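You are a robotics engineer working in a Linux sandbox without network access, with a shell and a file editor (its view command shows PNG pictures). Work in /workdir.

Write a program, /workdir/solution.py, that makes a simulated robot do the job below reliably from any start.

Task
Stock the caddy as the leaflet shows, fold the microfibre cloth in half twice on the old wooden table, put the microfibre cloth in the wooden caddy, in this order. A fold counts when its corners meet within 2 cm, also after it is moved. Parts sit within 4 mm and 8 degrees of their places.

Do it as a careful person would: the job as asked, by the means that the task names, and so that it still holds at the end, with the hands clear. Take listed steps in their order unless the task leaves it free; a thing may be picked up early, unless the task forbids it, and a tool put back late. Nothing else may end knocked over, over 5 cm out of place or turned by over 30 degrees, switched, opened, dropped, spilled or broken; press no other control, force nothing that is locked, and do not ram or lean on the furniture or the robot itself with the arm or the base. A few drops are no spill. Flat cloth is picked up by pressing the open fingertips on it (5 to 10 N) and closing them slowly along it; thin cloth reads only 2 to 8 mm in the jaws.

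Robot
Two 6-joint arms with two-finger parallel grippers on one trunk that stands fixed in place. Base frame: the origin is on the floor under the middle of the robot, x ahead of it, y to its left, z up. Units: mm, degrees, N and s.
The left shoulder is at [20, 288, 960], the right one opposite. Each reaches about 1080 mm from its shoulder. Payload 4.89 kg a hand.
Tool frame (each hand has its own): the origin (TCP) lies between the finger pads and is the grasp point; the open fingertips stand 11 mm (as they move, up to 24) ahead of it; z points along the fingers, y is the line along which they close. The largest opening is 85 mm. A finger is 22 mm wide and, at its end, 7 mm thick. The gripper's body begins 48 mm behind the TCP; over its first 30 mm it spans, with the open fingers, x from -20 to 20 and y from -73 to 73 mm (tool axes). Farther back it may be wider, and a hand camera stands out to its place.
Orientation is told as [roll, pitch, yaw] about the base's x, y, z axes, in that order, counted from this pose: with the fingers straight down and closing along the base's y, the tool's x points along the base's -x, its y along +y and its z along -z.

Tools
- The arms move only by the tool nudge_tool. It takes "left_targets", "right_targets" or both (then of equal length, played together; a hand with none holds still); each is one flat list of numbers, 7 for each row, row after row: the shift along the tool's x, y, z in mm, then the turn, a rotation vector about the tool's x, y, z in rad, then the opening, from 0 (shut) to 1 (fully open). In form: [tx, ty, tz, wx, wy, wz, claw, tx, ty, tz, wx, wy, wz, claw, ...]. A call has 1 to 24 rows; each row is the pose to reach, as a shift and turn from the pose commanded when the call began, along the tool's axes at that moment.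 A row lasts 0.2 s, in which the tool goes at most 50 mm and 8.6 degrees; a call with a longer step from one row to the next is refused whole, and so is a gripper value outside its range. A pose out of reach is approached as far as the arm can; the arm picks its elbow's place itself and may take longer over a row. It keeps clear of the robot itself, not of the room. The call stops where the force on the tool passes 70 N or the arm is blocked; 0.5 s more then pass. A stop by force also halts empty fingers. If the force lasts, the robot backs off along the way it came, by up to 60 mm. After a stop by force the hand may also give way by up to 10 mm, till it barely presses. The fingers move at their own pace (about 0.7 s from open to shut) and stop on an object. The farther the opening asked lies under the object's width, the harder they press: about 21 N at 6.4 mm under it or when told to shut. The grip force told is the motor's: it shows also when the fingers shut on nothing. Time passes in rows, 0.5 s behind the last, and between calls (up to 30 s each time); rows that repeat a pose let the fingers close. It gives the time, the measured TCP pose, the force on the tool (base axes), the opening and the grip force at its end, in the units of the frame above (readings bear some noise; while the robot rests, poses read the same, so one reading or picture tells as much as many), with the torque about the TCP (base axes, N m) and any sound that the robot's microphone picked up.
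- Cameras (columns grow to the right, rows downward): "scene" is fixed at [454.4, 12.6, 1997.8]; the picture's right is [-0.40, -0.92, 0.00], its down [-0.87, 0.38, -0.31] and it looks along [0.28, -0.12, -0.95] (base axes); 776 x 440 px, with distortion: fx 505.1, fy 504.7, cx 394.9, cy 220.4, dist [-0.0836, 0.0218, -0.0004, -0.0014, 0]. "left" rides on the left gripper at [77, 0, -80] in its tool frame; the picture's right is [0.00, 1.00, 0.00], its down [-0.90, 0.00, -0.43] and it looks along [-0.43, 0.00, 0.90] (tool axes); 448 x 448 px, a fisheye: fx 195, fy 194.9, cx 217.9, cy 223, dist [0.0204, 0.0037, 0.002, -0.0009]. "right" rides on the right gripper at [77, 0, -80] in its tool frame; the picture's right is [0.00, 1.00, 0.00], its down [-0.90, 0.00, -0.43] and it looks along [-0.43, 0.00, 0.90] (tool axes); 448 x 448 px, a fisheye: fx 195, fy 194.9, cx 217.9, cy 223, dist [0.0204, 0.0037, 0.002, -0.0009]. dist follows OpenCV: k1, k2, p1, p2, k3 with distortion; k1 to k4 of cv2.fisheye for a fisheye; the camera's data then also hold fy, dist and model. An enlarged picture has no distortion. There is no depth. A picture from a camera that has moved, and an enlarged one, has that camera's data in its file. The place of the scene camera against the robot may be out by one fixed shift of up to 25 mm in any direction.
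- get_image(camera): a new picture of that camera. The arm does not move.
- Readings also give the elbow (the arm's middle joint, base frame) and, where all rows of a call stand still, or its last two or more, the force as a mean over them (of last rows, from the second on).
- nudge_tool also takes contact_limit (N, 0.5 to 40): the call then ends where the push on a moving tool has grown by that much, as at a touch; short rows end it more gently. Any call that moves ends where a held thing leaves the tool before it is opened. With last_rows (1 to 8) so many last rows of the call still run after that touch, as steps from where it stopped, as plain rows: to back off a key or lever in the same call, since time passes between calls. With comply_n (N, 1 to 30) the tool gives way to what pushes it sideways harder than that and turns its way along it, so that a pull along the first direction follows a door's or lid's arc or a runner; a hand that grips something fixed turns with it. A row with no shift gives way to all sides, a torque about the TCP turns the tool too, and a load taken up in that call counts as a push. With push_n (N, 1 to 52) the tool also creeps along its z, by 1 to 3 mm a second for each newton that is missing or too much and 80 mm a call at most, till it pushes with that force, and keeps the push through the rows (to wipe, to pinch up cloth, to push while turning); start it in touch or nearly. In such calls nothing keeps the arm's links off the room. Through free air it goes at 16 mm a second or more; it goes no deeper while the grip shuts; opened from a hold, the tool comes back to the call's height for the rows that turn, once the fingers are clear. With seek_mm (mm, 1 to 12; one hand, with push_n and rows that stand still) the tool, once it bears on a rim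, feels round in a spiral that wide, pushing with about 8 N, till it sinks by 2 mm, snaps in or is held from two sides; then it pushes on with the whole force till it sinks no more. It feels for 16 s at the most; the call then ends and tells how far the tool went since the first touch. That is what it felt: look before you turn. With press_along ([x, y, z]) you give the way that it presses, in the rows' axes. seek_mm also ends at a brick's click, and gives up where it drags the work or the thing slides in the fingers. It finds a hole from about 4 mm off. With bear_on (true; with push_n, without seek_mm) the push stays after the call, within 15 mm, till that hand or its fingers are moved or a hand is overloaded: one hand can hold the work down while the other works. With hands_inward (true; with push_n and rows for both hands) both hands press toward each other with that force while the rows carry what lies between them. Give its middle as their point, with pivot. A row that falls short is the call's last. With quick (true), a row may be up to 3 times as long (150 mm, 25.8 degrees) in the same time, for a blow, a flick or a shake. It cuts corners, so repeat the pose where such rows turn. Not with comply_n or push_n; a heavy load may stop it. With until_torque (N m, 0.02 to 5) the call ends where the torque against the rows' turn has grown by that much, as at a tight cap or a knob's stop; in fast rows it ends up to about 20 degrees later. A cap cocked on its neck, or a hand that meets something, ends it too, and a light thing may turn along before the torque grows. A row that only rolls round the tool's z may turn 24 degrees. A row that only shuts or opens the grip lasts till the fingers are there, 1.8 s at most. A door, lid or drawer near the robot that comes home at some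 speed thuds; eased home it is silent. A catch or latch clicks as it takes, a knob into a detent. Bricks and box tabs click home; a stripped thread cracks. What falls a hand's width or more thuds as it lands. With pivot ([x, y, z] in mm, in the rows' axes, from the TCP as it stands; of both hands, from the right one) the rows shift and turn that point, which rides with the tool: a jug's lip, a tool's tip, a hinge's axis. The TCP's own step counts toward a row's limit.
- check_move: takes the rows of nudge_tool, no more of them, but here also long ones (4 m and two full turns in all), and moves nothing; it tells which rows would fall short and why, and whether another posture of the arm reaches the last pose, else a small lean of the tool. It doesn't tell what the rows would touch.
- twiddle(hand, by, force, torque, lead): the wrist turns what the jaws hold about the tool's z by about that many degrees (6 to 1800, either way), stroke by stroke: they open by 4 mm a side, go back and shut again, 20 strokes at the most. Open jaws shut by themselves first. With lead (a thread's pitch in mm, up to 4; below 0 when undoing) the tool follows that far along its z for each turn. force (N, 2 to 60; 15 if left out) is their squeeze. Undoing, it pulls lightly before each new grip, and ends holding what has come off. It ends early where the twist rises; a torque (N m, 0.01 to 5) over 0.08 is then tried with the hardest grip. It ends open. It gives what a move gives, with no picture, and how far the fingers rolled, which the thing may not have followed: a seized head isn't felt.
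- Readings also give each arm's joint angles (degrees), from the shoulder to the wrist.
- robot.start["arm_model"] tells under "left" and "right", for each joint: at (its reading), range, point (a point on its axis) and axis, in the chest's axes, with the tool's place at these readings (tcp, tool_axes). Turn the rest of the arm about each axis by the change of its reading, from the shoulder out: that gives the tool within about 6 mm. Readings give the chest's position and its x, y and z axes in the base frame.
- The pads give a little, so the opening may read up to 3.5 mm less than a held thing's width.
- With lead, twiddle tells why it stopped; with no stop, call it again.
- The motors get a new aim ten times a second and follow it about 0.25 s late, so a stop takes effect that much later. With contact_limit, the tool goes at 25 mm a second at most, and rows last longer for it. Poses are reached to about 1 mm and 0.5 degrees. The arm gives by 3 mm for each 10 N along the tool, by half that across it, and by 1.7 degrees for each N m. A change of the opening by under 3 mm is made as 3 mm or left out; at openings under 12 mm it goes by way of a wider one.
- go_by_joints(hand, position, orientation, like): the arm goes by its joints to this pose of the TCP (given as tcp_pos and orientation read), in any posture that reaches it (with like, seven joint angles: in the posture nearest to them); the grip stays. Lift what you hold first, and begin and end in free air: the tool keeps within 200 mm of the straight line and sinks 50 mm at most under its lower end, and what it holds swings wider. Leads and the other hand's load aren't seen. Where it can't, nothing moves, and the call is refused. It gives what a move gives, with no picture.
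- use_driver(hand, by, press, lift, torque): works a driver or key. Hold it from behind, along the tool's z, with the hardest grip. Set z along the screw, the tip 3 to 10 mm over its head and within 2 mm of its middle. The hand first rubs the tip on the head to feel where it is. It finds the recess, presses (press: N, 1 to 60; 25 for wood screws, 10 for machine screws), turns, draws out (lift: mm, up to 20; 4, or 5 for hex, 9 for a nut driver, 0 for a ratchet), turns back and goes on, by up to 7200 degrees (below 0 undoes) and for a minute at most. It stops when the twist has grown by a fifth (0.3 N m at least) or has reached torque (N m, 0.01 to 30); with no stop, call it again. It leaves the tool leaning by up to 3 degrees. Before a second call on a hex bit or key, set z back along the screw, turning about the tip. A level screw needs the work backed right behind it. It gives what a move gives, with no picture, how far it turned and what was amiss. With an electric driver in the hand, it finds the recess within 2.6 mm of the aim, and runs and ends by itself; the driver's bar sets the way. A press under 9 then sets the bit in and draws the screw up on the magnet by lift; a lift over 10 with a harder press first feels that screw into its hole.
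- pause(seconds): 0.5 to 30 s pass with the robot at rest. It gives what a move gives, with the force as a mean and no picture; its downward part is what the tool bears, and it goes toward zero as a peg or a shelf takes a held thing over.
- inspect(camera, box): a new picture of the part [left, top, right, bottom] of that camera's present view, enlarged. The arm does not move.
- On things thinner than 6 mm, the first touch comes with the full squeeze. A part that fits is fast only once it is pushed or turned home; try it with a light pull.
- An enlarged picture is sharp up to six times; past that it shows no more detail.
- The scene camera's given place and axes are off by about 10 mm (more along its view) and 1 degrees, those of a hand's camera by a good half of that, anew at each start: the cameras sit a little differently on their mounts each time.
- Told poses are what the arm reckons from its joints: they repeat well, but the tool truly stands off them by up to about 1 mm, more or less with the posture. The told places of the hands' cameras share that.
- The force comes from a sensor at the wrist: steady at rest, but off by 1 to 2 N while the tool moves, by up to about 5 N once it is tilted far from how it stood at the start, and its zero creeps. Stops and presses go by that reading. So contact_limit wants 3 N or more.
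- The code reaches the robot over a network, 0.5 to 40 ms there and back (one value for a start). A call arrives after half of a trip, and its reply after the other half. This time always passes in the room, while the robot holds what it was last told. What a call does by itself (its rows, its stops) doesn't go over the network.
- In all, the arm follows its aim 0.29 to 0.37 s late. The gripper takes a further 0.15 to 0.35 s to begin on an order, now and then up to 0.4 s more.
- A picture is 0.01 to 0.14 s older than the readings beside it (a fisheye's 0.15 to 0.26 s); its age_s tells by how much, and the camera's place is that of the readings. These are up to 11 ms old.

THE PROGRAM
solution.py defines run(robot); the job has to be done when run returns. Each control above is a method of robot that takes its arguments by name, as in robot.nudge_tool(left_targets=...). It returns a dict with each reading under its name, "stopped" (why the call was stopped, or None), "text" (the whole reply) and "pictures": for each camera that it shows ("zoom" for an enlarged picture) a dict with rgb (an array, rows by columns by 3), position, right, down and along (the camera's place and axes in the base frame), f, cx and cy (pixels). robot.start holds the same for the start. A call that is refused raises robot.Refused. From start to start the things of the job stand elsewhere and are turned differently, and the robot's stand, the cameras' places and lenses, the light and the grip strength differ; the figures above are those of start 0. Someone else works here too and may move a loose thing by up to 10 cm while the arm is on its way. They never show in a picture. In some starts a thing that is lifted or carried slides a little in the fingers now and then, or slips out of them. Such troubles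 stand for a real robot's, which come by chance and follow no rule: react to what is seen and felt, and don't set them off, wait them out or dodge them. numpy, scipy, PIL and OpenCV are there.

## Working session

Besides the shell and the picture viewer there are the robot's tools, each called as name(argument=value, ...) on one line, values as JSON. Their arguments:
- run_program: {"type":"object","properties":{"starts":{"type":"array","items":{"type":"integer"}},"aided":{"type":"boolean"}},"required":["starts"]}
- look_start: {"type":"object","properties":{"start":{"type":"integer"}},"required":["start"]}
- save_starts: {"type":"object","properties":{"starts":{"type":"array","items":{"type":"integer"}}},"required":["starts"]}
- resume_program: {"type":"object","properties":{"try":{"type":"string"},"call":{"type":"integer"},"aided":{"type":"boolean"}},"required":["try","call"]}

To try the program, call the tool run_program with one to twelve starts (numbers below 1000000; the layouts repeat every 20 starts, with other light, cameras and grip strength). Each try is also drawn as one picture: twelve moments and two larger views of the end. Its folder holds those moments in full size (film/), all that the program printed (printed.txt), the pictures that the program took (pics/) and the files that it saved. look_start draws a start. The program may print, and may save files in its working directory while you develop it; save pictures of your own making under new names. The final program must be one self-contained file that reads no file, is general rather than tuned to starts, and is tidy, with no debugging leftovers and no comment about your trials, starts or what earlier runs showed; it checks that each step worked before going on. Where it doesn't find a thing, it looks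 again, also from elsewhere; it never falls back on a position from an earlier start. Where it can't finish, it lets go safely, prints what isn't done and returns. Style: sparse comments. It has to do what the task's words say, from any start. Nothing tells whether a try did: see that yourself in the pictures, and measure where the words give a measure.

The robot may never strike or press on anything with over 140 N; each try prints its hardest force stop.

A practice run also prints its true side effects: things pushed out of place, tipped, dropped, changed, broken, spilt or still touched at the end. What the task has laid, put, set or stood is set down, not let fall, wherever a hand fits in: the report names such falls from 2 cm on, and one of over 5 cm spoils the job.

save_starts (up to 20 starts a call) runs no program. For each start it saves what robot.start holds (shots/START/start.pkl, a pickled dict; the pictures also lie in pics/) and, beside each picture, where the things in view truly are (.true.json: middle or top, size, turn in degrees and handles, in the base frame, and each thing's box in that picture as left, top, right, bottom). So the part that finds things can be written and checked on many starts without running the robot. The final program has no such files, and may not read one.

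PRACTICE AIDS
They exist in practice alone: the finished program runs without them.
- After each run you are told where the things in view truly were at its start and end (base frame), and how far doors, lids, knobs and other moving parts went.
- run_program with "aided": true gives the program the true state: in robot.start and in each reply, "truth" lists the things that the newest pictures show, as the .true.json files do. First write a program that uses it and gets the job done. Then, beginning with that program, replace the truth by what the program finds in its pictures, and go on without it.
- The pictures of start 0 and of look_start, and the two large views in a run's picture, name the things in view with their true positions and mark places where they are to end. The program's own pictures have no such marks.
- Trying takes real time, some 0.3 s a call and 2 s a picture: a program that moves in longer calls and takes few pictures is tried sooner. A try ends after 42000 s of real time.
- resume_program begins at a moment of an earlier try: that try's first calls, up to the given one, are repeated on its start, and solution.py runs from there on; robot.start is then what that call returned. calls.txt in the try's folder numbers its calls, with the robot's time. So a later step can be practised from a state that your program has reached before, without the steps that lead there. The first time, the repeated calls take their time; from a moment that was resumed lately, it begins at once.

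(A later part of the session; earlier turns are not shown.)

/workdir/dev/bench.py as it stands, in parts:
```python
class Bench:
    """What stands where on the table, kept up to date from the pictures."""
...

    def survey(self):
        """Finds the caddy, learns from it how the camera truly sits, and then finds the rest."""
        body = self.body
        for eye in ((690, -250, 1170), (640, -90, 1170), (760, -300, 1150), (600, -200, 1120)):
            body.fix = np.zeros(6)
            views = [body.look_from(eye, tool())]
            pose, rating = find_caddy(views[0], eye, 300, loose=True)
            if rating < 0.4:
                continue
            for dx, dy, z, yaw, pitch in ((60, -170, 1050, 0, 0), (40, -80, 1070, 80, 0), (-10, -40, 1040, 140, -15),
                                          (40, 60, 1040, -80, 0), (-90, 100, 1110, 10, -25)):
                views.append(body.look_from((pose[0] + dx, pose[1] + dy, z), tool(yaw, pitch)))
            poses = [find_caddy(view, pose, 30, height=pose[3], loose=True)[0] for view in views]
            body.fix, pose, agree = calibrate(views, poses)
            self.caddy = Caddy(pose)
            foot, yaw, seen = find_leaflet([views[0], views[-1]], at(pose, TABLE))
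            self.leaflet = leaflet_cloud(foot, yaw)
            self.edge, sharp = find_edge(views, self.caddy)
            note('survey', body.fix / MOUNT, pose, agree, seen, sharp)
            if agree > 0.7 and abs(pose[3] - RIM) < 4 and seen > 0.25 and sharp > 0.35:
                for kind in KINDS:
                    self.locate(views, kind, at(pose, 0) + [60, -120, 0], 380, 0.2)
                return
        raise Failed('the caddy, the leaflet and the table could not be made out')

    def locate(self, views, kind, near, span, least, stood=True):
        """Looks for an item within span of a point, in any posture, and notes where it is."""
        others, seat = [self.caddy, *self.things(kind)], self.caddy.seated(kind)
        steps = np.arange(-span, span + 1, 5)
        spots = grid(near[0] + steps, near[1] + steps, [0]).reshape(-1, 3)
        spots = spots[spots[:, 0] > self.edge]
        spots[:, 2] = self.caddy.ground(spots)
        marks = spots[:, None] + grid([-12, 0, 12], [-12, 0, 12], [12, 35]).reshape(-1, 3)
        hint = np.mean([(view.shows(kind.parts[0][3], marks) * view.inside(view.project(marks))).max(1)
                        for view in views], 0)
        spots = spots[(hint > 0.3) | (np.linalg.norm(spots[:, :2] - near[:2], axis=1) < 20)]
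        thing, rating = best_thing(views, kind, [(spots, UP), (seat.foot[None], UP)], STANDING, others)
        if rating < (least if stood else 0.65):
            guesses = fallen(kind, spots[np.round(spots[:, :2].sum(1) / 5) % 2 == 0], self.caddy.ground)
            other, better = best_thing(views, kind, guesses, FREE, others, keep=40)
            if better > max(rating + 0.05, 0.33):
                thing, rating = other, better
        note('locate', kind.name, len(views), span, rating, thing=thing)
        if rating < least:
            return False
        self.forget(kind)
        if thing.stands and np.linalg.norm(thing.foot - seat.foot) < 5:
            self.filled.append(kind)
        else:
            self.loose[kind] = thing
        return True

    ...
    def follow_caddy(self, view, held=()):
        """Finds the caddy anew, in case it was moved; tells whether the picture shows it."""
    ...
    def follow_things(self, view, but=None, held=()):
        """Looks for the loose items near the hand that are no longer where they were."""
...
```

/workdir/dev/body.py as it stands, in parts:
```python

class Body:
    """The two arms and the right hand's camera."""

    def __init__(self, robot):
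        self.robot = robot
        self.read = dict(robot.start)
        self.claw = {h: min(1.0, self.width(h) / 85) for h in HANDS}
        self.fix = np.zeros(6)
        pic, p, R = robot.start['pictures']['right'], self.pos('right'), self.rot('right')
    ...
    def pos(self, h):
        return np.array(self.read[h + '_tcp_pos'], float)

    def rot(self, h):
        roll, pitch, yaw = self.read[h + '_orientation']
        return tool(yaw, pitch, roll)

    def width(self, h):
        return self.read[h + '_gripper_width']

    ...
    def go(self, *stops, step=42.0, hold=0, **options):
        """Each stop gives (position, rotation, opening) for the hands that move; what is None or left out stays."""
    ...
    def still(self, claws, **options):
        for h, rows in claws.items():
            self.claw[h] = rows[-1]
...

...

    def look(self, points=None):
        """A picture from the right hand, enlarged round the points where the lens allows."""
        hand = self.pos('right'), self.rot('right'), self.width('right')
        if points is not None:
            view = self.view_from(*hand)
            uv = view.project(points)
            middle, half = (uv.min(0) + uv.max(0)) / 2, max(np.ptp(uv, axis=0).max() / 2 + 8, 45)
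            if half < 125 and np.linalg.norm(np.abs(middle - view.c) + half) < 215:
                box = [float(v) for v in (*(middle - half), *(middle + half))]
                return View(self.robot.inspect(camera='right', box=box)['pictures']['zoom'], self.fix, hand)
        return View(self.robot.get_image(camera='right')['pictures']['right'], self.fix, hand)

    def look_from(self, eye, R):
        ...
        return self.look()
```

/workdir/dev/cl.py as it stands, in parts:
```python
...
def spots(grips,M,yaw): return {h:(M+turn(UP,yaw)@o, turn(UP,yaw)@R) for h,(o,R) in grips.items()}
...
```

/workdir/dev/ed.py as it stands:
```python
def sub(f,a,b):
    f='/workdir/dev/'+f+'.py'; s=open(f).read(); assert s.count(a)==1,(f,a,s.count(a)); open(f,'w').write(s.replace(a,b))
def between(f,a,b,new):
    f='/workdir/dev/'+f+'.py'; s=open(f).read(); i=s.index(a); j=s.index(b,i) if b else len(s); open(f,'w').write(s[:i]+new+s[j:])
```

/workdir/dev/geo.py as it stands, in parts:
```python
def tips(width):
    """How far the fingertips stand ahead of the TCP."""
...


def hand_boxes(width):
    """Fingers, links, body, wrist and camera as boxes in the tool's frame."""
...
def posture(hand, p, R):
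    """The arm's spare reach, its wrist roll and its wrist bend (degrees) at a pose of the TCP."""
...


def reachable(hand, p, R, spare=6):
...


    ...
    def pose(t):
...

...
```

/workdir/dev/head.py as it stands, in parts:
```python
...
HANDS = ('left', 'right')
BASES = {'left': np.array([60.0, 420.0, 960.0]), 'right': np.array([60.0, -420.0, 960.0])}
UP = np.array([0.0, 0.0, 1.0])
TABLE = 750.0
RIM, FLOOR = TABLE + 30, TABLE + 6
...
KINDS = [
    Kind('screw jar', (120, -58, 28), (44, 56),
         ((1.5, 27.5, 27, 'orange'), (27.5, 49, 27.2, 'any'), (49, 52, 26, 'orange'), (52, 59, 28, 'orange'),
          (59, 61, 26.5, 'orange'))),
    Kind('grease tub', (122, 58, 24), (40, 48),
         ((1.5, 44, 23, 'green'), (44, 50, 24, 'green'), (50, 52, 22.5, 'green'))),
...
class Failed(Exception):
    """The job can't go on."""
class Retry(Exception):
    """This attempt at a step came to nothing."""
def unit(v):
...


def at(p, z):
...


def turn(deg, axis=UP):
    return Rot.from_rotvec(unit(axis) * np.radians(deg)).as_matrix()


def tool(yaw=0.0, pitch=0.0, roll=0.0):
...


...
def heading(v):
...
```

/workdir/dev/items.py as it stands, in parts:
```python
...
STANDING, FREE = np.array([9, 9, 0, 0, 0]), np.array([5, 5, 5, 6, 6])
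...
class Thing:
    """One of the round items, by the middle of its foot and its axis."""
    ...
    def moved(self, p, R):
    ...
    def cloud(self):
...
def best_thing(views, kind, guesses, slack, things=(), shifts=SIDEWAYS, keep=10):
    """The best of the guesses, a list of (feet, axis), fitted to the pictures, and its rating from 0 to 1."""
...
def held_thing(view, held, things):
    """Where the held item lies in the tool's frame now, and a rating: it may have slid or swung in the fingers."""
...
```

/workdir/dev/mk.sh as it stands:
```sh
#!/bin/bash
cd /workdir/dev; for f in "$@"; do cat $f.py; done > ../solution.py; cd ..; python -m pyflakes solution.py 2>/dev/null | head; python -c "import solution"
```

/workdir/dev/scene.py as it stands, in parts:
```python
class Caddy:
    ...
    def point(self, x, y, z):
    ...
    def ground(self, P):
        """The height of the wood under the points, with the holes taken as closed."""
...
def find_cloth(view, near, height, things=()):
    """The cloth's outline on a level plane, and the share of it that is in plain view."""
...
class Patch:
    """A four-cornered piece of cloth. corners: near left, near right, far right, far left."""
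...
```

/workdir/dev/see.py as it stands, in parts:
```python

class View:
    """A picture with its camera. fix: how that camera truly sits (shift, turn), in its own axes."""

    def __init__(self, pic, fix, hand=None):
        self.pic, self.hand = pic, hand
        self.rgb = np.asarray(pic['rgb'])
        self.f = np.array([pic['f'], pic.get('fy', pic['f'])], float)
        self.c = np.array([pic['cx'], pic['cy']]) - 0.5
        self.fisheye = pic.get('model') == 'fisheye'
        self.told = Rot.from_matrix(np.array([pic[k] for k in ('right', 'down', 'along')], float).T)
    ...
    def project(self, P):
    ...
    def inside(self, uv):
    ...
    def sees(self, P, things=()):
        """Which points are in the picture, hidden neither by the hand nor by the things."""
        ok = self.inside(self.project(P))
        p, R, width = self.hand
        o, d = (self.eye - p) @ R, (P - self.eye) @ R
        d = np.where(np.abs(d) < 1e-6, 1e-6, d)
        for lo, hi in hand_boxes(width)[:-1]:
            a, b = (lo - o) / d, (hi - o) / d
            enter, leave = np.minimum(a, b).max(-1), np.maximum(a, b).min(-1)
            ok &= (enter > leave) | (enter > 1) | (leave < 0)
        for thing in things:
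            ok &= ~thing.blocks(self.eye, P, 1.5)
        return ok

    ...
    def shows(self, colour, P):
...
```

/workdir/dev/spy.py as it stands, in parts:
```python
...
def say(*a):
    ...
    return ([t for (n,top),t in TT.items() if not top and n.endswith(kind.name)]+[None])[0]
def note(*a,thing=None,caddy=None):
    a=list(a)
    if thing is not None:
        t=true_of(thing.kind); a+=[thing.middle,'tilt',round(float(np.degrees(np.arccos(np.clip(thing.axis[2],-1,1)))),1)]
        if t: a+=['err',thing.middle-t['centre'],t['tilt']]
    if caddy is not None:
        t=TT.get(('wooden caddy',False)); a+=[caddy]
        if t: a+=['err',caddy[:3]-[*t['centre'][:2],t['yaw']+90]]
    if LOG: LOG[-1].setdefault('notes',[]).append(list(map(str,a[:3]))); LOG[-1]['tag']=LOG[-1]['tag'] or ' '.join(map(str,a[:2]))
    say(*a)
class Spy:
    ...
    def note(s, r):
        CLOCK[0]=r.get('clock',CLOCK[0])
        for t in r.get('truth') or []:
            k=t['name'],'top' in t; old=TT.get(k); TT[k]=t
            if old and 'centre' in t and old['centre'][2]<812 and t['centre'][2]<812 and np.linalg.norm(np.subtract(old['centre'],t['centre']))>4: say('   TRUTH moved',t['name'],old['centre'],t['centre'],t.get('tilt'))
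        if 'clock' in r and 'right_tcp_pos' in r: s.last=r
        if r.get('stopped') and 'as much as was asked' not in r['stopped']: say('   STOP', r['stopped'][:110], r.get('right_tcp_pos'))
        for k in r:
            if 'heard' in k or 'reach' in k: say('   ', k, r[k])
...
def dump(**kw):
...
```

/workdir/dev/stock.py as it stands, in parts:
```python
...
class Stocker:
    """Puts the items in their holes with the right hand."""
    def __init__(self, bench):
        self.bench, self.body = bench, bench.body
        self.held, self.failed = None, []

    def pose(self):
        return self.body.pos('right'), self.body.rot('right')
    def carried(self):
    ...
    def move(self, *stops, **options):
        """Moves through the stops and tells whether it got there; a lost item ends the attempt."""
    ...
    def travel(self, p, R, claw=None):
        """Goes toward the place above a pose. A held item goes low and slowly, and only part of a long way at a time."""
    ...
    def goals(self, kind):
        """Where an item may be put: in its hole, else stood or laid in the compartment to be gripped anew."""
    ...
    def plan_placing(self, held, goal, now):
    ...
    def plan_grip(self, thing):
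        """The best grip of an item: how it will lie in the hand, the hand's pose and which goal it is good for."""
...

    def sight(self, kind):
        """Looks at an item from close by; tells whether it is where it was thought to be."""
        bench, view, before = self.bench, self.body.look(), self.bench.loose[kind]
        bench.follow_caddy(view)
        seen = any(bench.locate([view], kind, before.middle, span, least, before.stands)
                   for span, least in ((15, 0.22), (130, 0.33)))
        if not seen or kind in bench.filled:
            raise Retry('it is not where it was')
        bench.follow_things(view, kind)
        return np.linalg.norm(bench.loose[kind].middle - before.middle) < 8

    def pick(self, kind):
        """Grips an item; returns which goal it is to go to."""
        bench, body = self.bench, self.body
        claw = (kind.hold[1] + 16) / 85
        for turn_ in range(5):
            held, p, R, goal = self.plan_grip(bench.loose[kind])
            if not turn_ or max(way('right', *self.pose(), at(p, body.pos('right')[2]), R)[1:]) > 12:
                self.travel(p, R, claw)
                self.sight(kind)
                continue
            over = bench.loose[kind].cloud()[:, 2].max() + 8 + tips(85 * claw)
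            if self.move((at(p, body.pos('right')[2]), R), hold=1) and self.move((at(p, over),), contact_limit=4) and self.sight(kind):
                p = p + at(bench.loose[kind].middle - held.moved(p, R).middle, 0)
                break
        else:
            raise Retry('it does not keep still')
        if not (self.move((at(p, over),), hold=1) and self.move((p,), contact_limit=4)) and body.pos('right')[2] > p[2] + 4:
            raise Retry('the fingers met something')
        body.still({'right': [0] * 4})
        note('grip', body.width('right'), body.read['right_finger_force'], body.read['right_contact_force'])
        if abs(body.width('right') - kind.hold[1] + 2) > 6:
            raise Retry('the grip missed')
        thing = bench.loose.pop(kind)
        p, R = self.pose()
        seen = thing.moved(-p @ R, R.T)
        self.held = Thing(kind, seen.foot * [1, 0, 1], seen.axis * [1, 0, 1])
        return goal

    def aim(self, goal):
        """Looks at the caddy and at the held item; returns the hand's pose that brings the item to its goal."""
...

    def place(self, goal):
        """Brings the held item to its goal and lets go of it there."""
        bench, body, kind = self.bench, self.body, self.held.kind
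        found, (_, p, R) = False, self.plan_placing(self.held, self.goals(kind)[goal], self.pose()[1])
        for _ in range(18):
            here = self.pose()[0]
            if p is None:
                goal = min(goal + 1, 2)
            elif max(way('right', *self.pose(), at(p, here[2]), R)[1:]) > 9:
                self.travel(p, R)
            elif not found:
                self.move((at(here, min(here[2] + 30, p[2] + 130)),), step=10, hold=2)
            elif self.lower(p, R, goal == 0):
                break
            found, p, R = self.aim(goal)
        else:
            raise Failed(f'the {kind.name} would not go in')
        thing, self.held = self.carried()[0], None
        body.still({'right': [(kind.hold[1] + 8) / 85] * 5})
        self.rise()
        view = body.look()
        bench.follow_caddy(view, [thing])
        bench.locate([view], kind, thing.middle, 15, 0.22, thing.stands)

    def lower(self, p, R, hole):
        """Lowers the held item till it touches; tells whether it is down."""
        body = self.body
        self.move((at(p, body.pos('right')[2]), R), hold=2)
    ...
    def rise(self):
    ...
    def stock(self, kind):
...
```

```bash
cd /workdir && python - <<'E'
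exec(open('dev/ed.py').read())
# --- occluders
sub('see','''class View:
''','''class Boxes:
    """Boxes in a frame, as something that hides the view."""

    def __init__(self, p, R, boxes):
        self.p, self.R, self.boxes = p, R, np.array(boxes, float)

    def blocks(self, eye, P, grow=0.0):
        o, d = (eye - self.p) @ self.R, (P - eye) @ self.R
        d = np.where(np.abs(d) < 1e-6, 1e-6, d)
        hit = np.zeros(P.shape[:-1], bool)
        for low, high in self.boxes:
            a, b = (low - grow - o) / d, (high + grow - o) / d
            enter, leave = np.minimum(a, b).max(-1), np.maximum(a, b).min(-1)
            hit |= (enter <= leave) & (enter <= 1) & (leave >= 0)
        return hit


class View:
''')
between('see',"        ok = self.inside(self.project(P))\n        p, R, width = self.hand","        for thing in things:\n            ok &= ~thing",'''        p, R, width = self.hand
        ok = self.inside(self.project(P)) & ~Boxes(p, R, hand_boxes(width)[:-1]).blocks(self.eye, P)
''')
# --- bench
sub('bench','''        spots = spots[(hint > 0.3) | (np.linalg.norm(spots[:, :2] - near[:2], axis=1) < 20)]
        thing, rating = best_thing(views, kind, [(spots, UP), (seat.foot[None], UP)], STANDING, others)
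''','''        spots = spots[(hint > 0.3) | (apart(spots, near) < 20)]
        guesses = [(spots[apart(spots, seat.foot) > 7], UP), (seat.foot[None], UP)]
        thing, rating = best_thing(views, kind, guesses, STANDING, others)
''')
sub('bench',"if thing.stands and np.linalg.norm(thing.foot - seat.foot) < 5:","if thing.stands and apart(thing.foot, seat.foot) < 7:")
sub('bench','''    def survey(self):''','''    def places(self):
        return {None: self.caddy.top, **{t.kind: t.middle for t in self.things()}}

    def changed(self, places):
        return any(kind not in places or np.linalg.norm(p - places[kind]) > 7 for kind, p in self.places().items())

    def survey(self):''')
sub('head','''def turn(deg''','''def apart(P, q):
    """Level distance."""
    return np.linalg.norm(np.asarray(P)[..., :2] - np.asarray(q)[..., :2], axis=-1)


def turn(deg''')
# --- stock
between('stock','    def sight(self, kind):','    def place(self, goal):','''    def sight(self, kind):
        """Looks at an item from close by; tells whether all is where it was thought to be."""
        bench, view = self.bench, self.body.look()
        thing, places = bench.loose[kind], bench.places()
        bench.follow_caddy(view)
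        seen = any(bench.locate([view], kind, thing.middle, span, least, thing.stands)
                   for span, least in ((15, 0.22), (130, 0.33)))
        if not seen or kind in bench.filled:
            raise Retry('it is not where it was')
        bench.follow_things(view, kind)
        return not bench.changed(places)

    def approach(self, kind):
        """Brings the open hand just over an item; returns the pose to grip it in and the goal that this is good for."""
        bench, claw = self.bench, (kind.hold[1] + 16) / 85
        for _ in range(5):
            held, p, R, goal = self.plan_grip(bench.loose[kind])
            self.travel(p, R, claw)
            over = bench.loose[kind].cloud()[:, 2].max() + 8 + tips(85 * claw)
            if self.sight(kind) and self.move((at(p, over),), contact_limit=4) and self.sight(kind):
                p = p + at(bench.loose[kind].middle - held.moved(p, R).middle, 0)
                self.move((at(p, over),), hold=1)
                return p, goal
            self.rise()
        raise Retry('it does not keep still')

    def pick(self, kind):
        """Grips an item; returns which goal it is to go to."""
        bench, body = self.bench, self.body
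        p, goal = self.approach(kind)
        if not self.move((p,), contact_limit=4) and body.pos('right')[2] > p[2] + 4:
            raise Retry('the fingers met something')
        body.still({'right': [0] * 4})
        note('grip', body.width('right'), body.read['right_finger_force'], body.read['right_contact_force'])
        if abs(body.width('right') - kind.hold[1] + 2) > 6:
            raise Retry('the grip missed')
        thing = bench.loose.pop(kind)
        p, R = self.pose()
        seen = thing.moved(-p @ R, R.T)
        self.held = self.seen = Thing(kind, seen.foot * [1, 0, 1], seen.axis * [1, 0, 1])
        if thing.stands:
            seen, rating = self.look_at_held()
            note('reference', rating, seen.foot - self.held.foot, np.degrees(seen.axis - self.held.axis))
            if rating > 0.35 and np.linalg.norm(seen.foot - self.held.foot) < 6:
                self.seen = seen
        if bench.caddy.ground(thing.middle) == RIM:
            self.move((p + 45 * UP,), step=10)
        return goal

    def look_at_held(self):
        thing = self.carried()[0]
        view = self.body.look(np.vstack([thing.cloud(), thing.foot - 45 * thing.axis]))
        return held_thing(view, self.seen, [self.bench.caddy, *self.bench.things()])

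    def aim(self, goal):
        """Looks at the caddy and at the held item; returns the hand's pose that brings the item to its goal."""
        bench, kind = self.bench, self.held.kind
        view = self.body.look()
        found = bench.follow_caddy(view, self.carried())
        bench.follow_things(view, held=self.carried())
        foot = self.carried()[0].foot
        if foot[2] > RIM + 12 or bench.caddy.ground(foot) < RIM:
            seen, rating = self.look_at_held()
            slid, swung = seen.foot - self.seen.foot, seen.axis - self.seen.axis
            if rating > 0.35 and (np.linalg.norm(slid) > 1.2 or np.linalg.norm(swung) > 0.03):
                self.held, self.seen = Thing(kind, self.held.foot + slid, self.held.axis + swung), seen
            note('held', rating, slid, np.degrees(swung), thing=self.carried()[0])
        return found, *self.plan_placing(self.held, self.goals(kind)[goal], self.pose()[1])[1:]

''')
sub('stock',"self.held, self.failed = None, []\n\n    def pose","self.held = self.seen = None\n        self.failed = []\n\n    def pose")
sub('stock','''        self.rise()
        view = body.look()
        bench.follow_caddy(view, [thing])
        bench.locate([view], kind, thing.middle, 15, 0.22, thing.stands)
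''','''        self.rise()
        if goal == 0 and thing.foot[2] < FLOOR + 5:
            bench.filled.append(kind)
        else:
            view = body.look()
            bench.follow_caddy(view, [thing])
            bench.locate([view], kind, thing.middle, 15, 0.22, thing.stands)
''')
sub('body','''    def look(self, points=None):''','''    def left_hand(self):
        return Boxes(self.pos('left'), self.rot('left'), hand_boxes(self.width('left')))

    def look(self, points=None):''')
E
cat > dev/fold.py <<'E'


# Where each hand pinches, from the middle of the ridge that they raise, and its turn.
IN_LINE = {'left': ([125, 0, 0], 0), 'right': ([-125, 0, 0], 0)}
ABREAST = {'left': ([0, 60, 0], -90), 'right': ([0, -60, 0], 90)}
# By the number of folds: the cloth's length, width and thickness, the grips and their opening.
Stage = namedtuple('Stage', 'size thickness grips opening')
STAGES = [Stage((318, 318), 6, IN_LINE, 0.5), Stage((322, 160), 12, ABREAST, 0.6), Stage((165, 162), 24, ABREAST, 0.6)]


def hand_poses(grips, p, yaw):
    return {h: (p + turn(yaw) @ offset, tool(yaw + twist)) for h, (offset, twist) in grips.items()}


def leaned(hand, p, R):
    """The pose, tipped about the fingertips toward the arm's base as far as it takes to be in reach."""
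    tip, axis = p + tips(0) * R[:, 2], np.cross(UP, BASES[hand] - p)
    for angle in range(0, 31, 2):
        Q = turn(angle, axis) @ R
        if reachable(hand, tip - tips(0) * Q[:, 2], Q):
            break
    return tip - tips(0) * Q[:, 2], Q


def ridge(cloth, folds):
    """The middle and the turn of the line along which the cloth is to be pinched. The offsets allow for
    the cloth's skew and for the layers' sliding as they are laid down."""
    nl, nr, fr, fl = cloth.corners
    if folds == 0:
        return cloth.middle + cloth.frame @ [0, -TUNE['d1'], 0], cloth.yaw + TUNE['r1']
    if folds == 1:
        yaw = heading(fr - nr)
        return (nr + fr) / 2 + turn(yaw) @ [-TUNE['d2'], 76, 0], yaw + TUNE['r2']
    return np.array(TUNE['P'][0]) - [TUNE['d3'], 0, 0], TUNE['r3']


class Folder:
    """Folds the cloth and lays it in the caddy, with both hands. Lifted by a line across it, the cloth hangs
    in two halves, which stay together as it is drawn down to one side."""

    def __init__(self, bench):
        self.bench, self.body = bench, bench.body
        self.near = bench.caddy.point(0, 320, TABLE)
        self.grips = None

    def find(self, folds):
        """The cloth as it lies, seen whole from above."""
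        bench = self.bench
        for dx, dy, z in ((0, 0, 1120), (0, 0, 1150), (-40, 90, 1180), (30, -120, 1180), (0, 0, 1180)):
            view = self.body.look_from(at(self.near, z) + [dx, dy, 0], tool(0, -25))
            bench.follow_caddy(view)
            outline, plain = find_cloth(view, self.near, TABLE + 6 + 3 * folds, bench.things())
            if outline is not None:
                cloth = Patch(outline)
                note('cloth', folds, plain, cloth.middle, cloth.yaw, cloth.sides, cloth.area / cloth.size.prod(), cloth=cloth)
                centred, self.near = apart(cloth.middle, self.near) < 60, cloth.middle
                if plain > 0.97 and centred:
                    return cloth
        raise Failed('the cloth is nowhere to be seen whole')

    def in_place(self, cloth, thickness):
        """Tells whether a new picture shows the cloth's outline where it was."""
        view, things = self.body.look(), [self.body.left_hand(), self.bench.caddy, *self.bench.things()]
        rim = cloth.outline[::6]
        out = unit(rim - cloth.middle) * [1, 1, 0]
        shares = []
        for k in (4, 7, 10):
            inner, outer = (np.array([rim * [1, 1, 0] + d * out + z * UP for z in (TABLE, TABLE + thickness + 4)]) for d in (-k, k + 2))
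            seen = (view.sees(inner, things) & view.sees(outer, things)).all(0)
            agrees = (view.shows('blue', inner).max(0) > 0.5) & (view.shows('blue', outer).min(0) < 0.5)
            shares.append(agrees[seen].mean())
        note('in place', seen.sum(), *shares)
        return seen.sum() < 15 or shares[2] > 0.7

    def drag(self, cloth, shift, thickness):
        """Slides the cloth by the fingertips of one hand, near its leading edge."""
        body, rim = self.body, cloth.outline - cloth.middle
        p = at(cloth.middle + rim[(unit(rim) @ unit(shift)).argmax()] * 0.7, TABLE + thickness + tips(60) + 1)
        hand = max(HANDS, key=lambda h: posture(h, p, tool())[0])
        R = tool((heading(shift) + 90) % 180 - 90)
        note('drag', hand, p, shift)
        if hand == 'left':
            body.go({'right': (body.pos('right') - [0, 300, 0],)})
        body.go({hand: (*leaned(hand, at(p, 950), R), 0.7)}, {hand: (p + 30 * UP, R)})
        body.go({hand: (p,)}, step=12)
        body.still({hand: [0.7] * 3}, push_n=5)
        body.go({hand: (body.pos(hand) + shift,)}, step=8, push_n=5)
        body.go({hand: leaned(hand, at(body.pos(hand), 950), R)})
        body.go({'left': PARK})
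        self.near = cloth.middle + shift

    def take(self, folds):
        """Looks at the cloth and pinches it with both hands; returns the middle and turn of the ridge."""
        body, stage = self.body, STAGES[folds]
        for _ in range(6):
            cloth = self.find(folds)
            if np.abs(cloth.size - stage.size).max() > 30 or cloth.area < 0.85 * cloth.size.prod():
                raise Failed('the cloth does not lie as it should')
            p, yaw = ridge(cloth, folds)
            p = at(p, TABLE + stage.thickness + tips(85 * stage.opening) + 1)
            home = at([self.bench.edge + 200, 190] - p[:2], 0)
            shift = next((t * home for t in np.linspace(0, 1, 11) if all(
                reachable(h, q + 40 * UP, R, 20 if t else 5) for h, (q, R) in hand_poses(stage.grips, p + t * home, yaw).items())), home)
            if shift.any():
                self.drag(cloth, shift, stage.thickness)
                continue
            poses = hand_poses(stage.grips, p, yaw)
            for h, side in (('right', -1), ('left', 1)):
                body.go({h: (*leaned(h, at(poses[h][0], 980) + [0, 130 * side, 0], poses[h][1]), stage.opening)})
            body.go({h: leaned(h, at(q, 900), R) for h, (q, R) in poses.items()}, {h: (q + 40 * UP, R) for h, (q, R) in poses.items()})
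            body.go(poses, step=12, hold=1)
            if self.in_place(cloth, stage.thickness) and self.pinch(stage.opening):
                self.grips = stage.grips
                return p, yaw
            self.let_go()
        raise Failed('the cloth could not be pinched')

    def pinch(self, opening):
        """Closes the fingertips slowly along the cloth; tells whether both hands have it."""
        body, rows = self.body, [opening] * 3 + list(np.linspace(opening, 0, 12))
        for _ in range(4):
            if not body.still({h: rows + [0] * 5 for h in HANDS}, push_n=7):
                break
            rows = list(np.arange(min(map(body.width, HANDS)) / 85, 0, -opening / 11))
        note('pinch', *[(body.width(h), body.read[h + '_finger_force'], body.pos(h)[2].item()) for h in HANDS])
        return self.holds()

    def holds(self):
        return all(2 < self.body.width(h) < 24 for h in HANDS)

    def carry(self, path, step):
        """Takes the ridge through places (x, y, z, turn)."""
        for *p, yaw in path:
            stop = {h: leaned(h, *pose) for h, pose in hand_poses(self.grips, np.array(p), yaw).items()}
            for _ in range(3):
                if not self.body.go(stop, step=step) or not self.holds():
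                    break
            if not self.holds():
                raise Failed('the cloth slipped from the fingers')
            self.near = np.array(p)

    def let_go(self):
        body, self.grips = self.body, None
        body.still({h: [max(claw, body.claw[h]) for claw in (0.1, 0.2, 0.3, 0.4, 0.4, 0.4)] for h in HANDS})
        body.go({h: leaned(h, at(body.pos(h), 900), body.rot(h)) for h in HANDS}, step=25)
        body.go({h: leaned(h, at(body.pos(h), 980) + [0, 130 * side, 0], body.rot(h)) for h, side in zip(HANDS, (1, -1))})
        body.go({'left': PARK})

    def fold_once(self):
        (mx, my, _), yaw = self.take(0)
        x = self.bench.edge + 211
        y = max(self.bench.caddy.cloud()[:, 1].max() + 70, min(100, my + 10))
        self.carry([((mx + x) / 2, (my + y) / 2, 930, yaw / 2), (x, y - 35, 932, 0)], 15)
        self.carry([(x, y + 10, 915, 0), (x, y + 150, 782, 0), (x, y + 160, 782, 0)], 18)
        self.let_go()
        self.near -= [0, 80, 0]

    def fold_again(self):
        """The hanging halves are drawn over the table's edge, which keeps them taut."""
        (mx, y, _), yaw = self.take(1)
        x = self.bench.edge
        self.carry([(mx - 20, y, 940, yaw), (x - 24, y, 945, 0)], 20)
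        self.carry([(x - 24, y, 850, 0), (x + 31, y, 805, 0), (x + 71, y, 797, 0), (x + 201, y, 792, 0)], 16)
        TUNE['P'] = [self.near.copy()]
        self.let_go()
        self.near -= [70, 0, 0]

    def caddy_stays(self, caddy):
        body = self.body
        hanging = Boxes(self.near, caddy.frame, [[[-110, -90, -190], [25, 90, 0]]])
        self.bench.follow_caddy(body.look(), [body.left_hand(), hanging])
        return np.abs(self.bench.caddy.pose - caddy.pose).max() < 5

    def stow(self):
        """The folded cloth is lifted by its spine and drawn over the caddy's near wall."""
        (mx, my, _), yaw = self.take(2)
        self.carry([(mx - 60, my, 945, yaw), (mx - 110, my - 20, 975, yaw)], 20)
        for _ in range(4):
            caddy = self.bench.caddy
            x = min((self.bench.edge - 24 - caddy.top[0]) / caddy.frame[0, 0], -205)
            legs = ([(x, 975)], 25), ([(x, 870), (x + 50, 830)], 18), ([(-114, 822)], 18), ([(-54, 802), (TUNE['s'], 798)], 12)
            for leg, step in legs:
                if not self.caddy_stays(caddy):
                    self.carry([(*at(self.near, 975), caddy.pose[2])], 20)
                    break
                self.carry([(*caddy.point(s, 0, z), caddy.pose[2]) for s, z in leg], step)
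            else:
                self.let_go()
                self.near = caddy.point(-55, 0, FLOOR)
                return
        raise Failed('the caddy does not keep still')
E
cat >> dev/ed.py <<'E'
E
python - <<'E'
exec(open('/workdir/dev/ed.py').read())
sub('body','class Body:','PARK = (420, 520, 1080), tool(), 1\n\n\nclass Body:')
sub('spy','def note(*a,thing=None,caddy=None):\n    a=list(a)','''def corners():
    t=TT.get(('microfibre cloth',False))
    if not t: return ''
    c=np.array(t['own_corners']); c=c[np.argsort(c[:,2])]; D=np.linalg.norm((c[:,None]-c[None])[...,:2],axis=2)
    return ' '.join('%d,%d,%d'%tuple(q) for q in c)+' max%d'%D.max()
def note(*a,thing=None,caddy=None,cloth=None):
    a=list(a)
    if cloth is not None: a+=['\\n        seen',' '.join('%d,%d'%tuple(q[:2].round()) for q in cloth.corners),'\\n        true',corners()]''')
sub('spy',"if old and 'centre' in t and old","if old and 'cloth' not in t['name'] and 'centre' in t and old")
E
cat > dev/e12.py <<'E'
TUNE=dict(d1=5.5,r1=0.5,d2=6,r2=-1.2,d3=4,r3=0,s=-5)
def run(robot):
    robot=Spy(robot); body=Body(robot); bench=Bench(body); t0=time.process_time()
    try:
        body.go({'left':PARK})
        bench.survey(); st=Stocker(bench)
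        if STOCK:
            for kind in KINDS:
                say('=====',kind.name); st.stock(kind)
        f=Folder(bench)
        say('===== fold 1'); f.fold_once()
        say('===== fold 2'); f.fold_again()
        say('===== stow'); f.stow()
        f.find(2); print(corners())
    except Exception: say(traceback.format_exc()); print(traceback.format_exc()[-300:])
    say('cpu',time.process_time()-t0)
    dump(fix=body.fix,pose=bench.caddy.pose,tune=TUNE)
E
echo "STOCK=True" > dev/opt.py; dev/mk.sh head geo see items scene body bench stock fold spy opt e12; cat dev/t_plan.py | head -20
```

```text
import os; os.environ['PARTS']='head geo see items scene body bench stock'
exec(open('dev/lib.py').read())
import json
NOTES=[]
def note(*a,**k): NOTES.append(a)
class Fake:
    def __init__(s,st): s.start=st
class FB(Body):
    def play(s,paths,**o):
        for h,path in paths.items():
            for p,R,c in path:
                if not reachable(h,p,R,0): print('   unreachable',p,posture(h,p,R)); break
            p,R,c=path[-1]; e=Rot.from_matrix(R@np.diag([-1,1,-1])).as_euler('xyz',degrees=True)
            s.read[h+'_tcp_pos']=p; s.read[h+'_orientation']=e; s.claw[h]=c
def world(s):
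    st=pickle.load(open(f'shots/{s}/start.pkl','rb')); T={}
    for c in ('scene','left','right'):
        for f in __import__('glob').glob(f'shots/{s}/pics/*{c}.true.json'):
            for t in json.load(open(f))['things']: T[t['name'],'top' in t]=t
    b=FB(Fake(st)); be=Bench(b); c=T['wooden caddy',False]
```

```bash
cd /workdir && sed -i 's/s=-5)/s=-12)/' dev/e12.py && dev/mk.sh head geo see items scene body bench stock fold spy opt e12
```

```text
(no output)
```

run_program(starts=[19,10,14,2], aided=true)

```text
start 19: the program ran to its end; ended at 448 s after 216 calls; force stops 0; side effects: none; picture: runs/020_start19/film.png
truly, at the start (base frame, mm): wooden caddy middle [762.0, -96.0, 765.0], turned -91.0 degrees; orange screw jar middle [629.0, -278.0, 780.0], turned -50.0 degrees; green grease tub middle [830.0, -306.0, 776.0], turned -79.0 degrees; blue cleaner can middle [987.0, -277.0, 806.0], turned 95.0 degrees; yellow oil bottle middle [896.0, -319.0, 801.0], turned -89.0 degrees; small black torch middle [913.0, -247.0, 809.0], turned -14.0 degrees; red round brush middle [756.0, -321.0, 803.0], turned -90.0 degrees; microfibre cloth middle [772.0, 272.0, 753.0], its own corners [[642.0, 469.0, 754.0], [579.0, 152.0, 753.0], [895.0, 83.0, 754.0], [958.0, 400.0, 753.0]], 100% lying open; old wooden table top [940.0, 250.0, 750.0], turned -90.0 degrees; wooden caddy top [707.0, -95.0, 756.0], turned -91.0 degrees
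truly, at the end (base frame, mm): wooden caddy middle [762.0, -96.0, 765.0], turned -91.0 degrees; orange screw jar middle [881.0, -157.0, 786.0], turned -64.0 degrees; green grease tub middle [885.0, -41.0, 782.0], turned -87.0 degrees; blue cleaner can middle [838.0, -99.0, 812.0], turned 96.0 degrees; yellow oil bottle middle [828.0, -173.0, 807.0], turned -172.0 degrees; small black torch middle [899.0, -99.0, 815.0], turned -29.0 degrees; red round brush middle [833.0, -22.0, 809.0], turned -157.0 degrees; microfibre cloth middle [702.0, -90.0, 768.0], its own corners [[612.0, -164.0, 769.0], [622.0, -165.0, 776.0], [615.0, -155.0, 759.0], [613.0, -157.0, 764.0]], 27% lying open; old wooden table top [940.0, 250.0, 750.0], turned -90.0 degrees; wooden caddy top [707.0, -95.0, 756.0], turned -91.0 degrees; vice jaw middle [540.0, 730.0, 820.0], slid to 0.0 (shut 0.0, open 80.0); vice screw bar middle [465.0, 730.0, 796.0], turned to 0.0 degrees (shut 0.0, open 200.0); leaflet middle [1104.0, 36.0, 883.0], turned -76.0 degrees
truly, parts that move: vice jaw slides from 0 (shut) to 80 (open) mm: 0 at the start, 0 to 0 on the way, 0 at the end; vice screw bar turns from 0 (shut) to 200 (open) degrees: 0 at the start, 0 to 0 on the way, 0 at the end
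Traceback (most recent call last):
  File "solution.py", line 1511, in run
    f.find(2); print(corners())
    ~~~~~~^^^
  File "solution.py", line 1317, in find
    raise Failed('the cloth is nowhere to be seen whole')
<run_path>.Failed: the cloth is nowhere to be seen whole

start 10: the program ran to its end; ended at 269 s after 137 calls; force stops 0; side effects: none; picture: runs/020_start10/film.png
truly, at the start (base frame, mm): wooden caddy middle [647.0, -142.0, 765.0], turned -94.0 degrees; orange screw jar middle [500.0, -357.0, 780.0], turned 4.0 degrees; green grease tub middle [593.0, -309.0, 776.0], turned -87.0 degrees; blue cleaner can middle [942.0, -284.0, 806.0], turned -117.0 degrees; yellow oil bottle middle [750.0, -327.0, 801.0], turned -107.0 degrees; small black torch middle [821.0, -343.0, 809.0], turned 50.0 degrees; red round brush middle [695.0, -335.0, 803.0], turned -109.0 degrees; microfibre cloth middle [701.0, 159.0, 753.0], its own corners [[510.0, 299.0, 754.0], [561.0, -20.0, 753.0], [880.0, 24.0, 754.0], [831.0, 343.0, 753.0]], 100% lying open; old wooden table top [840.0, 200.0, 750.0], turned -90.0 degrees; wooden caddy top [593.0, -138.0, 756.0], turned -94.0 degrees
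truly, at the end (base frame, mm): wooden caddy middle [647.0, -142.0, 765.0], turned -94.0 degrees; orange screw jar middle [763.0, -209.0, 786.0], turned 3.0 degrees; green grease tub middle [773.0, -93.0, 782.0], turned -91.0 degrees; blue cleaner can middle [723.0, -147.0, 812.0], turned -118.0 degrees; yellow oil bottle middle [711.0, -222.0, 807.0], turned -75.0 degrees; small black torch middle [784.0, -150.0, 815.0], turned 51.0 degrees; red round brush middle [721.0, -71.0, 809.0], turned 176.0 degrees; microfibre cloth middle [701.0, 159.0, 753.0], its own corners [[510.0, 299.0, 754.0], [561.0, -20.0, 753.0], [880.0, 24.0, 754.0], [831.0, 343.0, 753.0]], 100% lying open; old wooden table top [840.0, 200.0, 750.0], turned -90.0 degrees; wooden caddy top [593.0, -138.0, 756.0], turned -94.0 degrees; vice jaw middle [440.0, 680.0, 820.0], slid to 0.0 (shut 0.0, open 80.0); vice screw bar middle [365.0, 680.0, 796.0], turned to 0.0 degrees (shut 0.0, open 200.0); leaflet middle [1043.0, 24.0, 883.0], turned -81.0 degrees; tumbler middle [750.0, 550.0, 796.0], turned -90.0 degrees
truly, parts that move: vice jaw slides from 0 (shut) to 80 (open) mm: 0 at the start, 0 to 0 on the way, 0 at the end; vice screw bar turns from 0 (shut) to 200 (open) degrees: 0 at the start, 0 to 0 on the way, 0 at the end
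e
    (mx, my, _), yaw = self.take(0)
                       ~~~~~~~~~^^^
  File "solution.py", line 1354, in take
    cloth = self.find(folds)
  File "solution.py", line 1317, in find
    raise Failed('the cloth is nowhere to be seen whole')
<run_path>.Failed: the cloth is nowhere to be seen whole

start 14: the program ran to its end; ended at 426 s after 194 calls; force stops 0; side effects: none; picture: runs/020_start14/film.png
truly, at the start (base frame, mm): wooden caddy middle [731.0, -183.0, 765.0], turned -88.0 degrees; orange screw jar middle [677.0, -357.0, 780.0], turned 96.0 degrees; green grease tub middle [589.0, -339.0, 776.0], turned -100.0 degrees; blue cleaner can middle [585.0, -440.0, 806.0], turned -61.0 degrees; yellow oil bottle middle [835.0, -401.0, 801.0], turned -178.0 degrees; small black torch middle [1026.0, -309.0, 809.0], turned 103.0 degrees; red round brush middle [744.0, -370.0, 803.0], turned -79.0 degrees; microfibre cloth middle [796.0, 116.0, 753.0], its own corners [[600.0, 249.0, 754.0], [663.0, -68.0, 753.0], [981.0, -12.0, 754.0], [918.0, 305.0, 753.0]], 100% lying open; old wooden table top [940.0, 150.0, 750.0], turned -90.0 degrees; wooden caddy top [677.0, -185.0, 756.0], turned -88.0 degrees
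truly, at the end (base frame, mm): wooden caddy middle [731.0, -183.0, 765.0], turned -88.0 degrees; orange screw jar middle [855.0, -236.0, 786.0], turned 96.0 degrees; green grease tub middle [850.0, -120.0, 782.0], turned -100.0 degrees; blue cleaner can middle [808.0, -180.0, 812.0], turned -61.0 degrees; yellow oil bottle middle [803.0, -257.0, 807.0], turned 174.0 degrees; small black torch middle [869.0, -177.0, 815.0], turned -178.0 degrees; red round brush middle [797.0, -104.0, 809.0], turned 138.0 degrees; microfibre cloth middle [673.0, -184.0, 768.0], its own corners [[591.0, -266.0, 769.0], [601.0, -265.0, 776.0], [595.0, -261.0, 759.0], [593.0, -258.0, 764.0]], 27% lying open; old wooden table top [940.0, 150.0, 750.0], turned -90.0 degrees; wooden caddy top [677.0, -185.0, 756.0], turned -88.0 degrees; vice jaw middle [540.0, 630.0, 820.0], slid to 0.0 (shut 0.0, open 80.0); vice screw bar middle [465.0, 630.0, 796.0], turned to 0.0 degrees (shut 0.0, open 200.0)
truly, parts that move: vice jaw slides from 0 (shut) to 80 (open) mm: 0 at the start, 0 to 0 on the way, 0 at the end; vice screw bar turns from 0 (shut) to 200 (open) degrees: 0 at the start, 0 to 0 on the way, 0 at the end
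595,-261,759 593,-258,764 591,-266,769 601,-265,776 max10

start 2: the program ran to its end; ended at 288 s after 138 calls; force stops 0; side effects: none; picture: runs/020_start2/film.png
truly, at the start (base frame, mm): wooden caddy middle [631.0, -246.0, 765.0], turned -91.0 degrees; orange screw jar middle [488.0, -464.0, 780.0], turned 3.0 degrees; green grease tub middle [612.0, -403.0, 776.0], turned -90.0 degrees; blue cleaner can middle [855.0, -442.0, 806.0], turned 109.0 degrees; yellow oil bottle middle [487.0, -388.0, 801.0], turned 18.0 degrees; small black torch middle [702.0, -410.0, 809.0], turned 39.0 degrees; red round brush middle [553.0, -385.0, 803.0], turned -89.0 degrees; microfibre cloth middle [661.0, 97.0, 753.0], its own corners [[479.0, 248.0, 754.0], [510.0, -73.0, 753.0], [832.0, -49.0, 754.0], [801.0, 273.0, 753.0]], 100% lying open; old wooden table top [840.0, 100.0, 750.0], turned -90.0 degrees; wooden caddy top [576.0, -245.0, 756.0], turned -91.0 degrees; leaflet middle [1005.0, -156.0, 883.0], turned -101.0 degrees
truly, at the end (base frame, mm): wooden caddy middle [631.0, -246.0, 765.0], turned -91.0 degrees; orange screw jar middle [750.0, -307.0, 786.0], turned -1.0 degrees; green grease tub middle [754.0, -190.0, 782.0], turned -89.0 degrees; blue cleaner can middle [707.0, -246.0, 812.0], turned 109.0 degrees; yellow oil bottle middle [698.0, -324.0, 807.0], turned -86.0 degrees; small black torch middle [768.0, -247.0, 815.0], turned 39.0 degrees; red round brush middle [700.0, -171.0, 809.0], turned -172.0 degrees; microfibre cloth middle [661.0, 97.0, 753.0], its own corners [[479.0, 248.0, 754.0], [510.0, -73.0, 753.0], [832.0, -49.0, 754.0], [801.0, 273.0, 753.0]], 100% lying open; old wooden table top [840.0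, 100.0, 750.0], turned -90.0 degrees; wooden caddy top [576.0, -245.0, 756.0], turned -91.0 degrees; vice jaw middle [440.0, 580.0, 820.0], slid to 0.0 (shut 0.0, open 80.0); leaflet middle [1005.0, -156.0, 883.0], turned -101.0 degrees
truly, parts that move: vice jaw slides from 0 (shut) to 80 (open) mm: 0 at the start, 0 to 0 on the way, 0 at the end; vice screw bar turns from 0 (shut) to 200 (open) degrees: 0 at the start, 0 to 0 on the way, 0 at the end
e
    (mx, my, _), yaw = self.take(0)
                       ~~~~~~~~~^^^
  File "solution.py", line 1354, in take
    cloth = self.find(folds)
  File "solution.py", line 1317, in find
    raise Failed('the cloth is nowhere to be seen whole')
<run_path>.Failed: the cloth is nowhere to be seen whole
```

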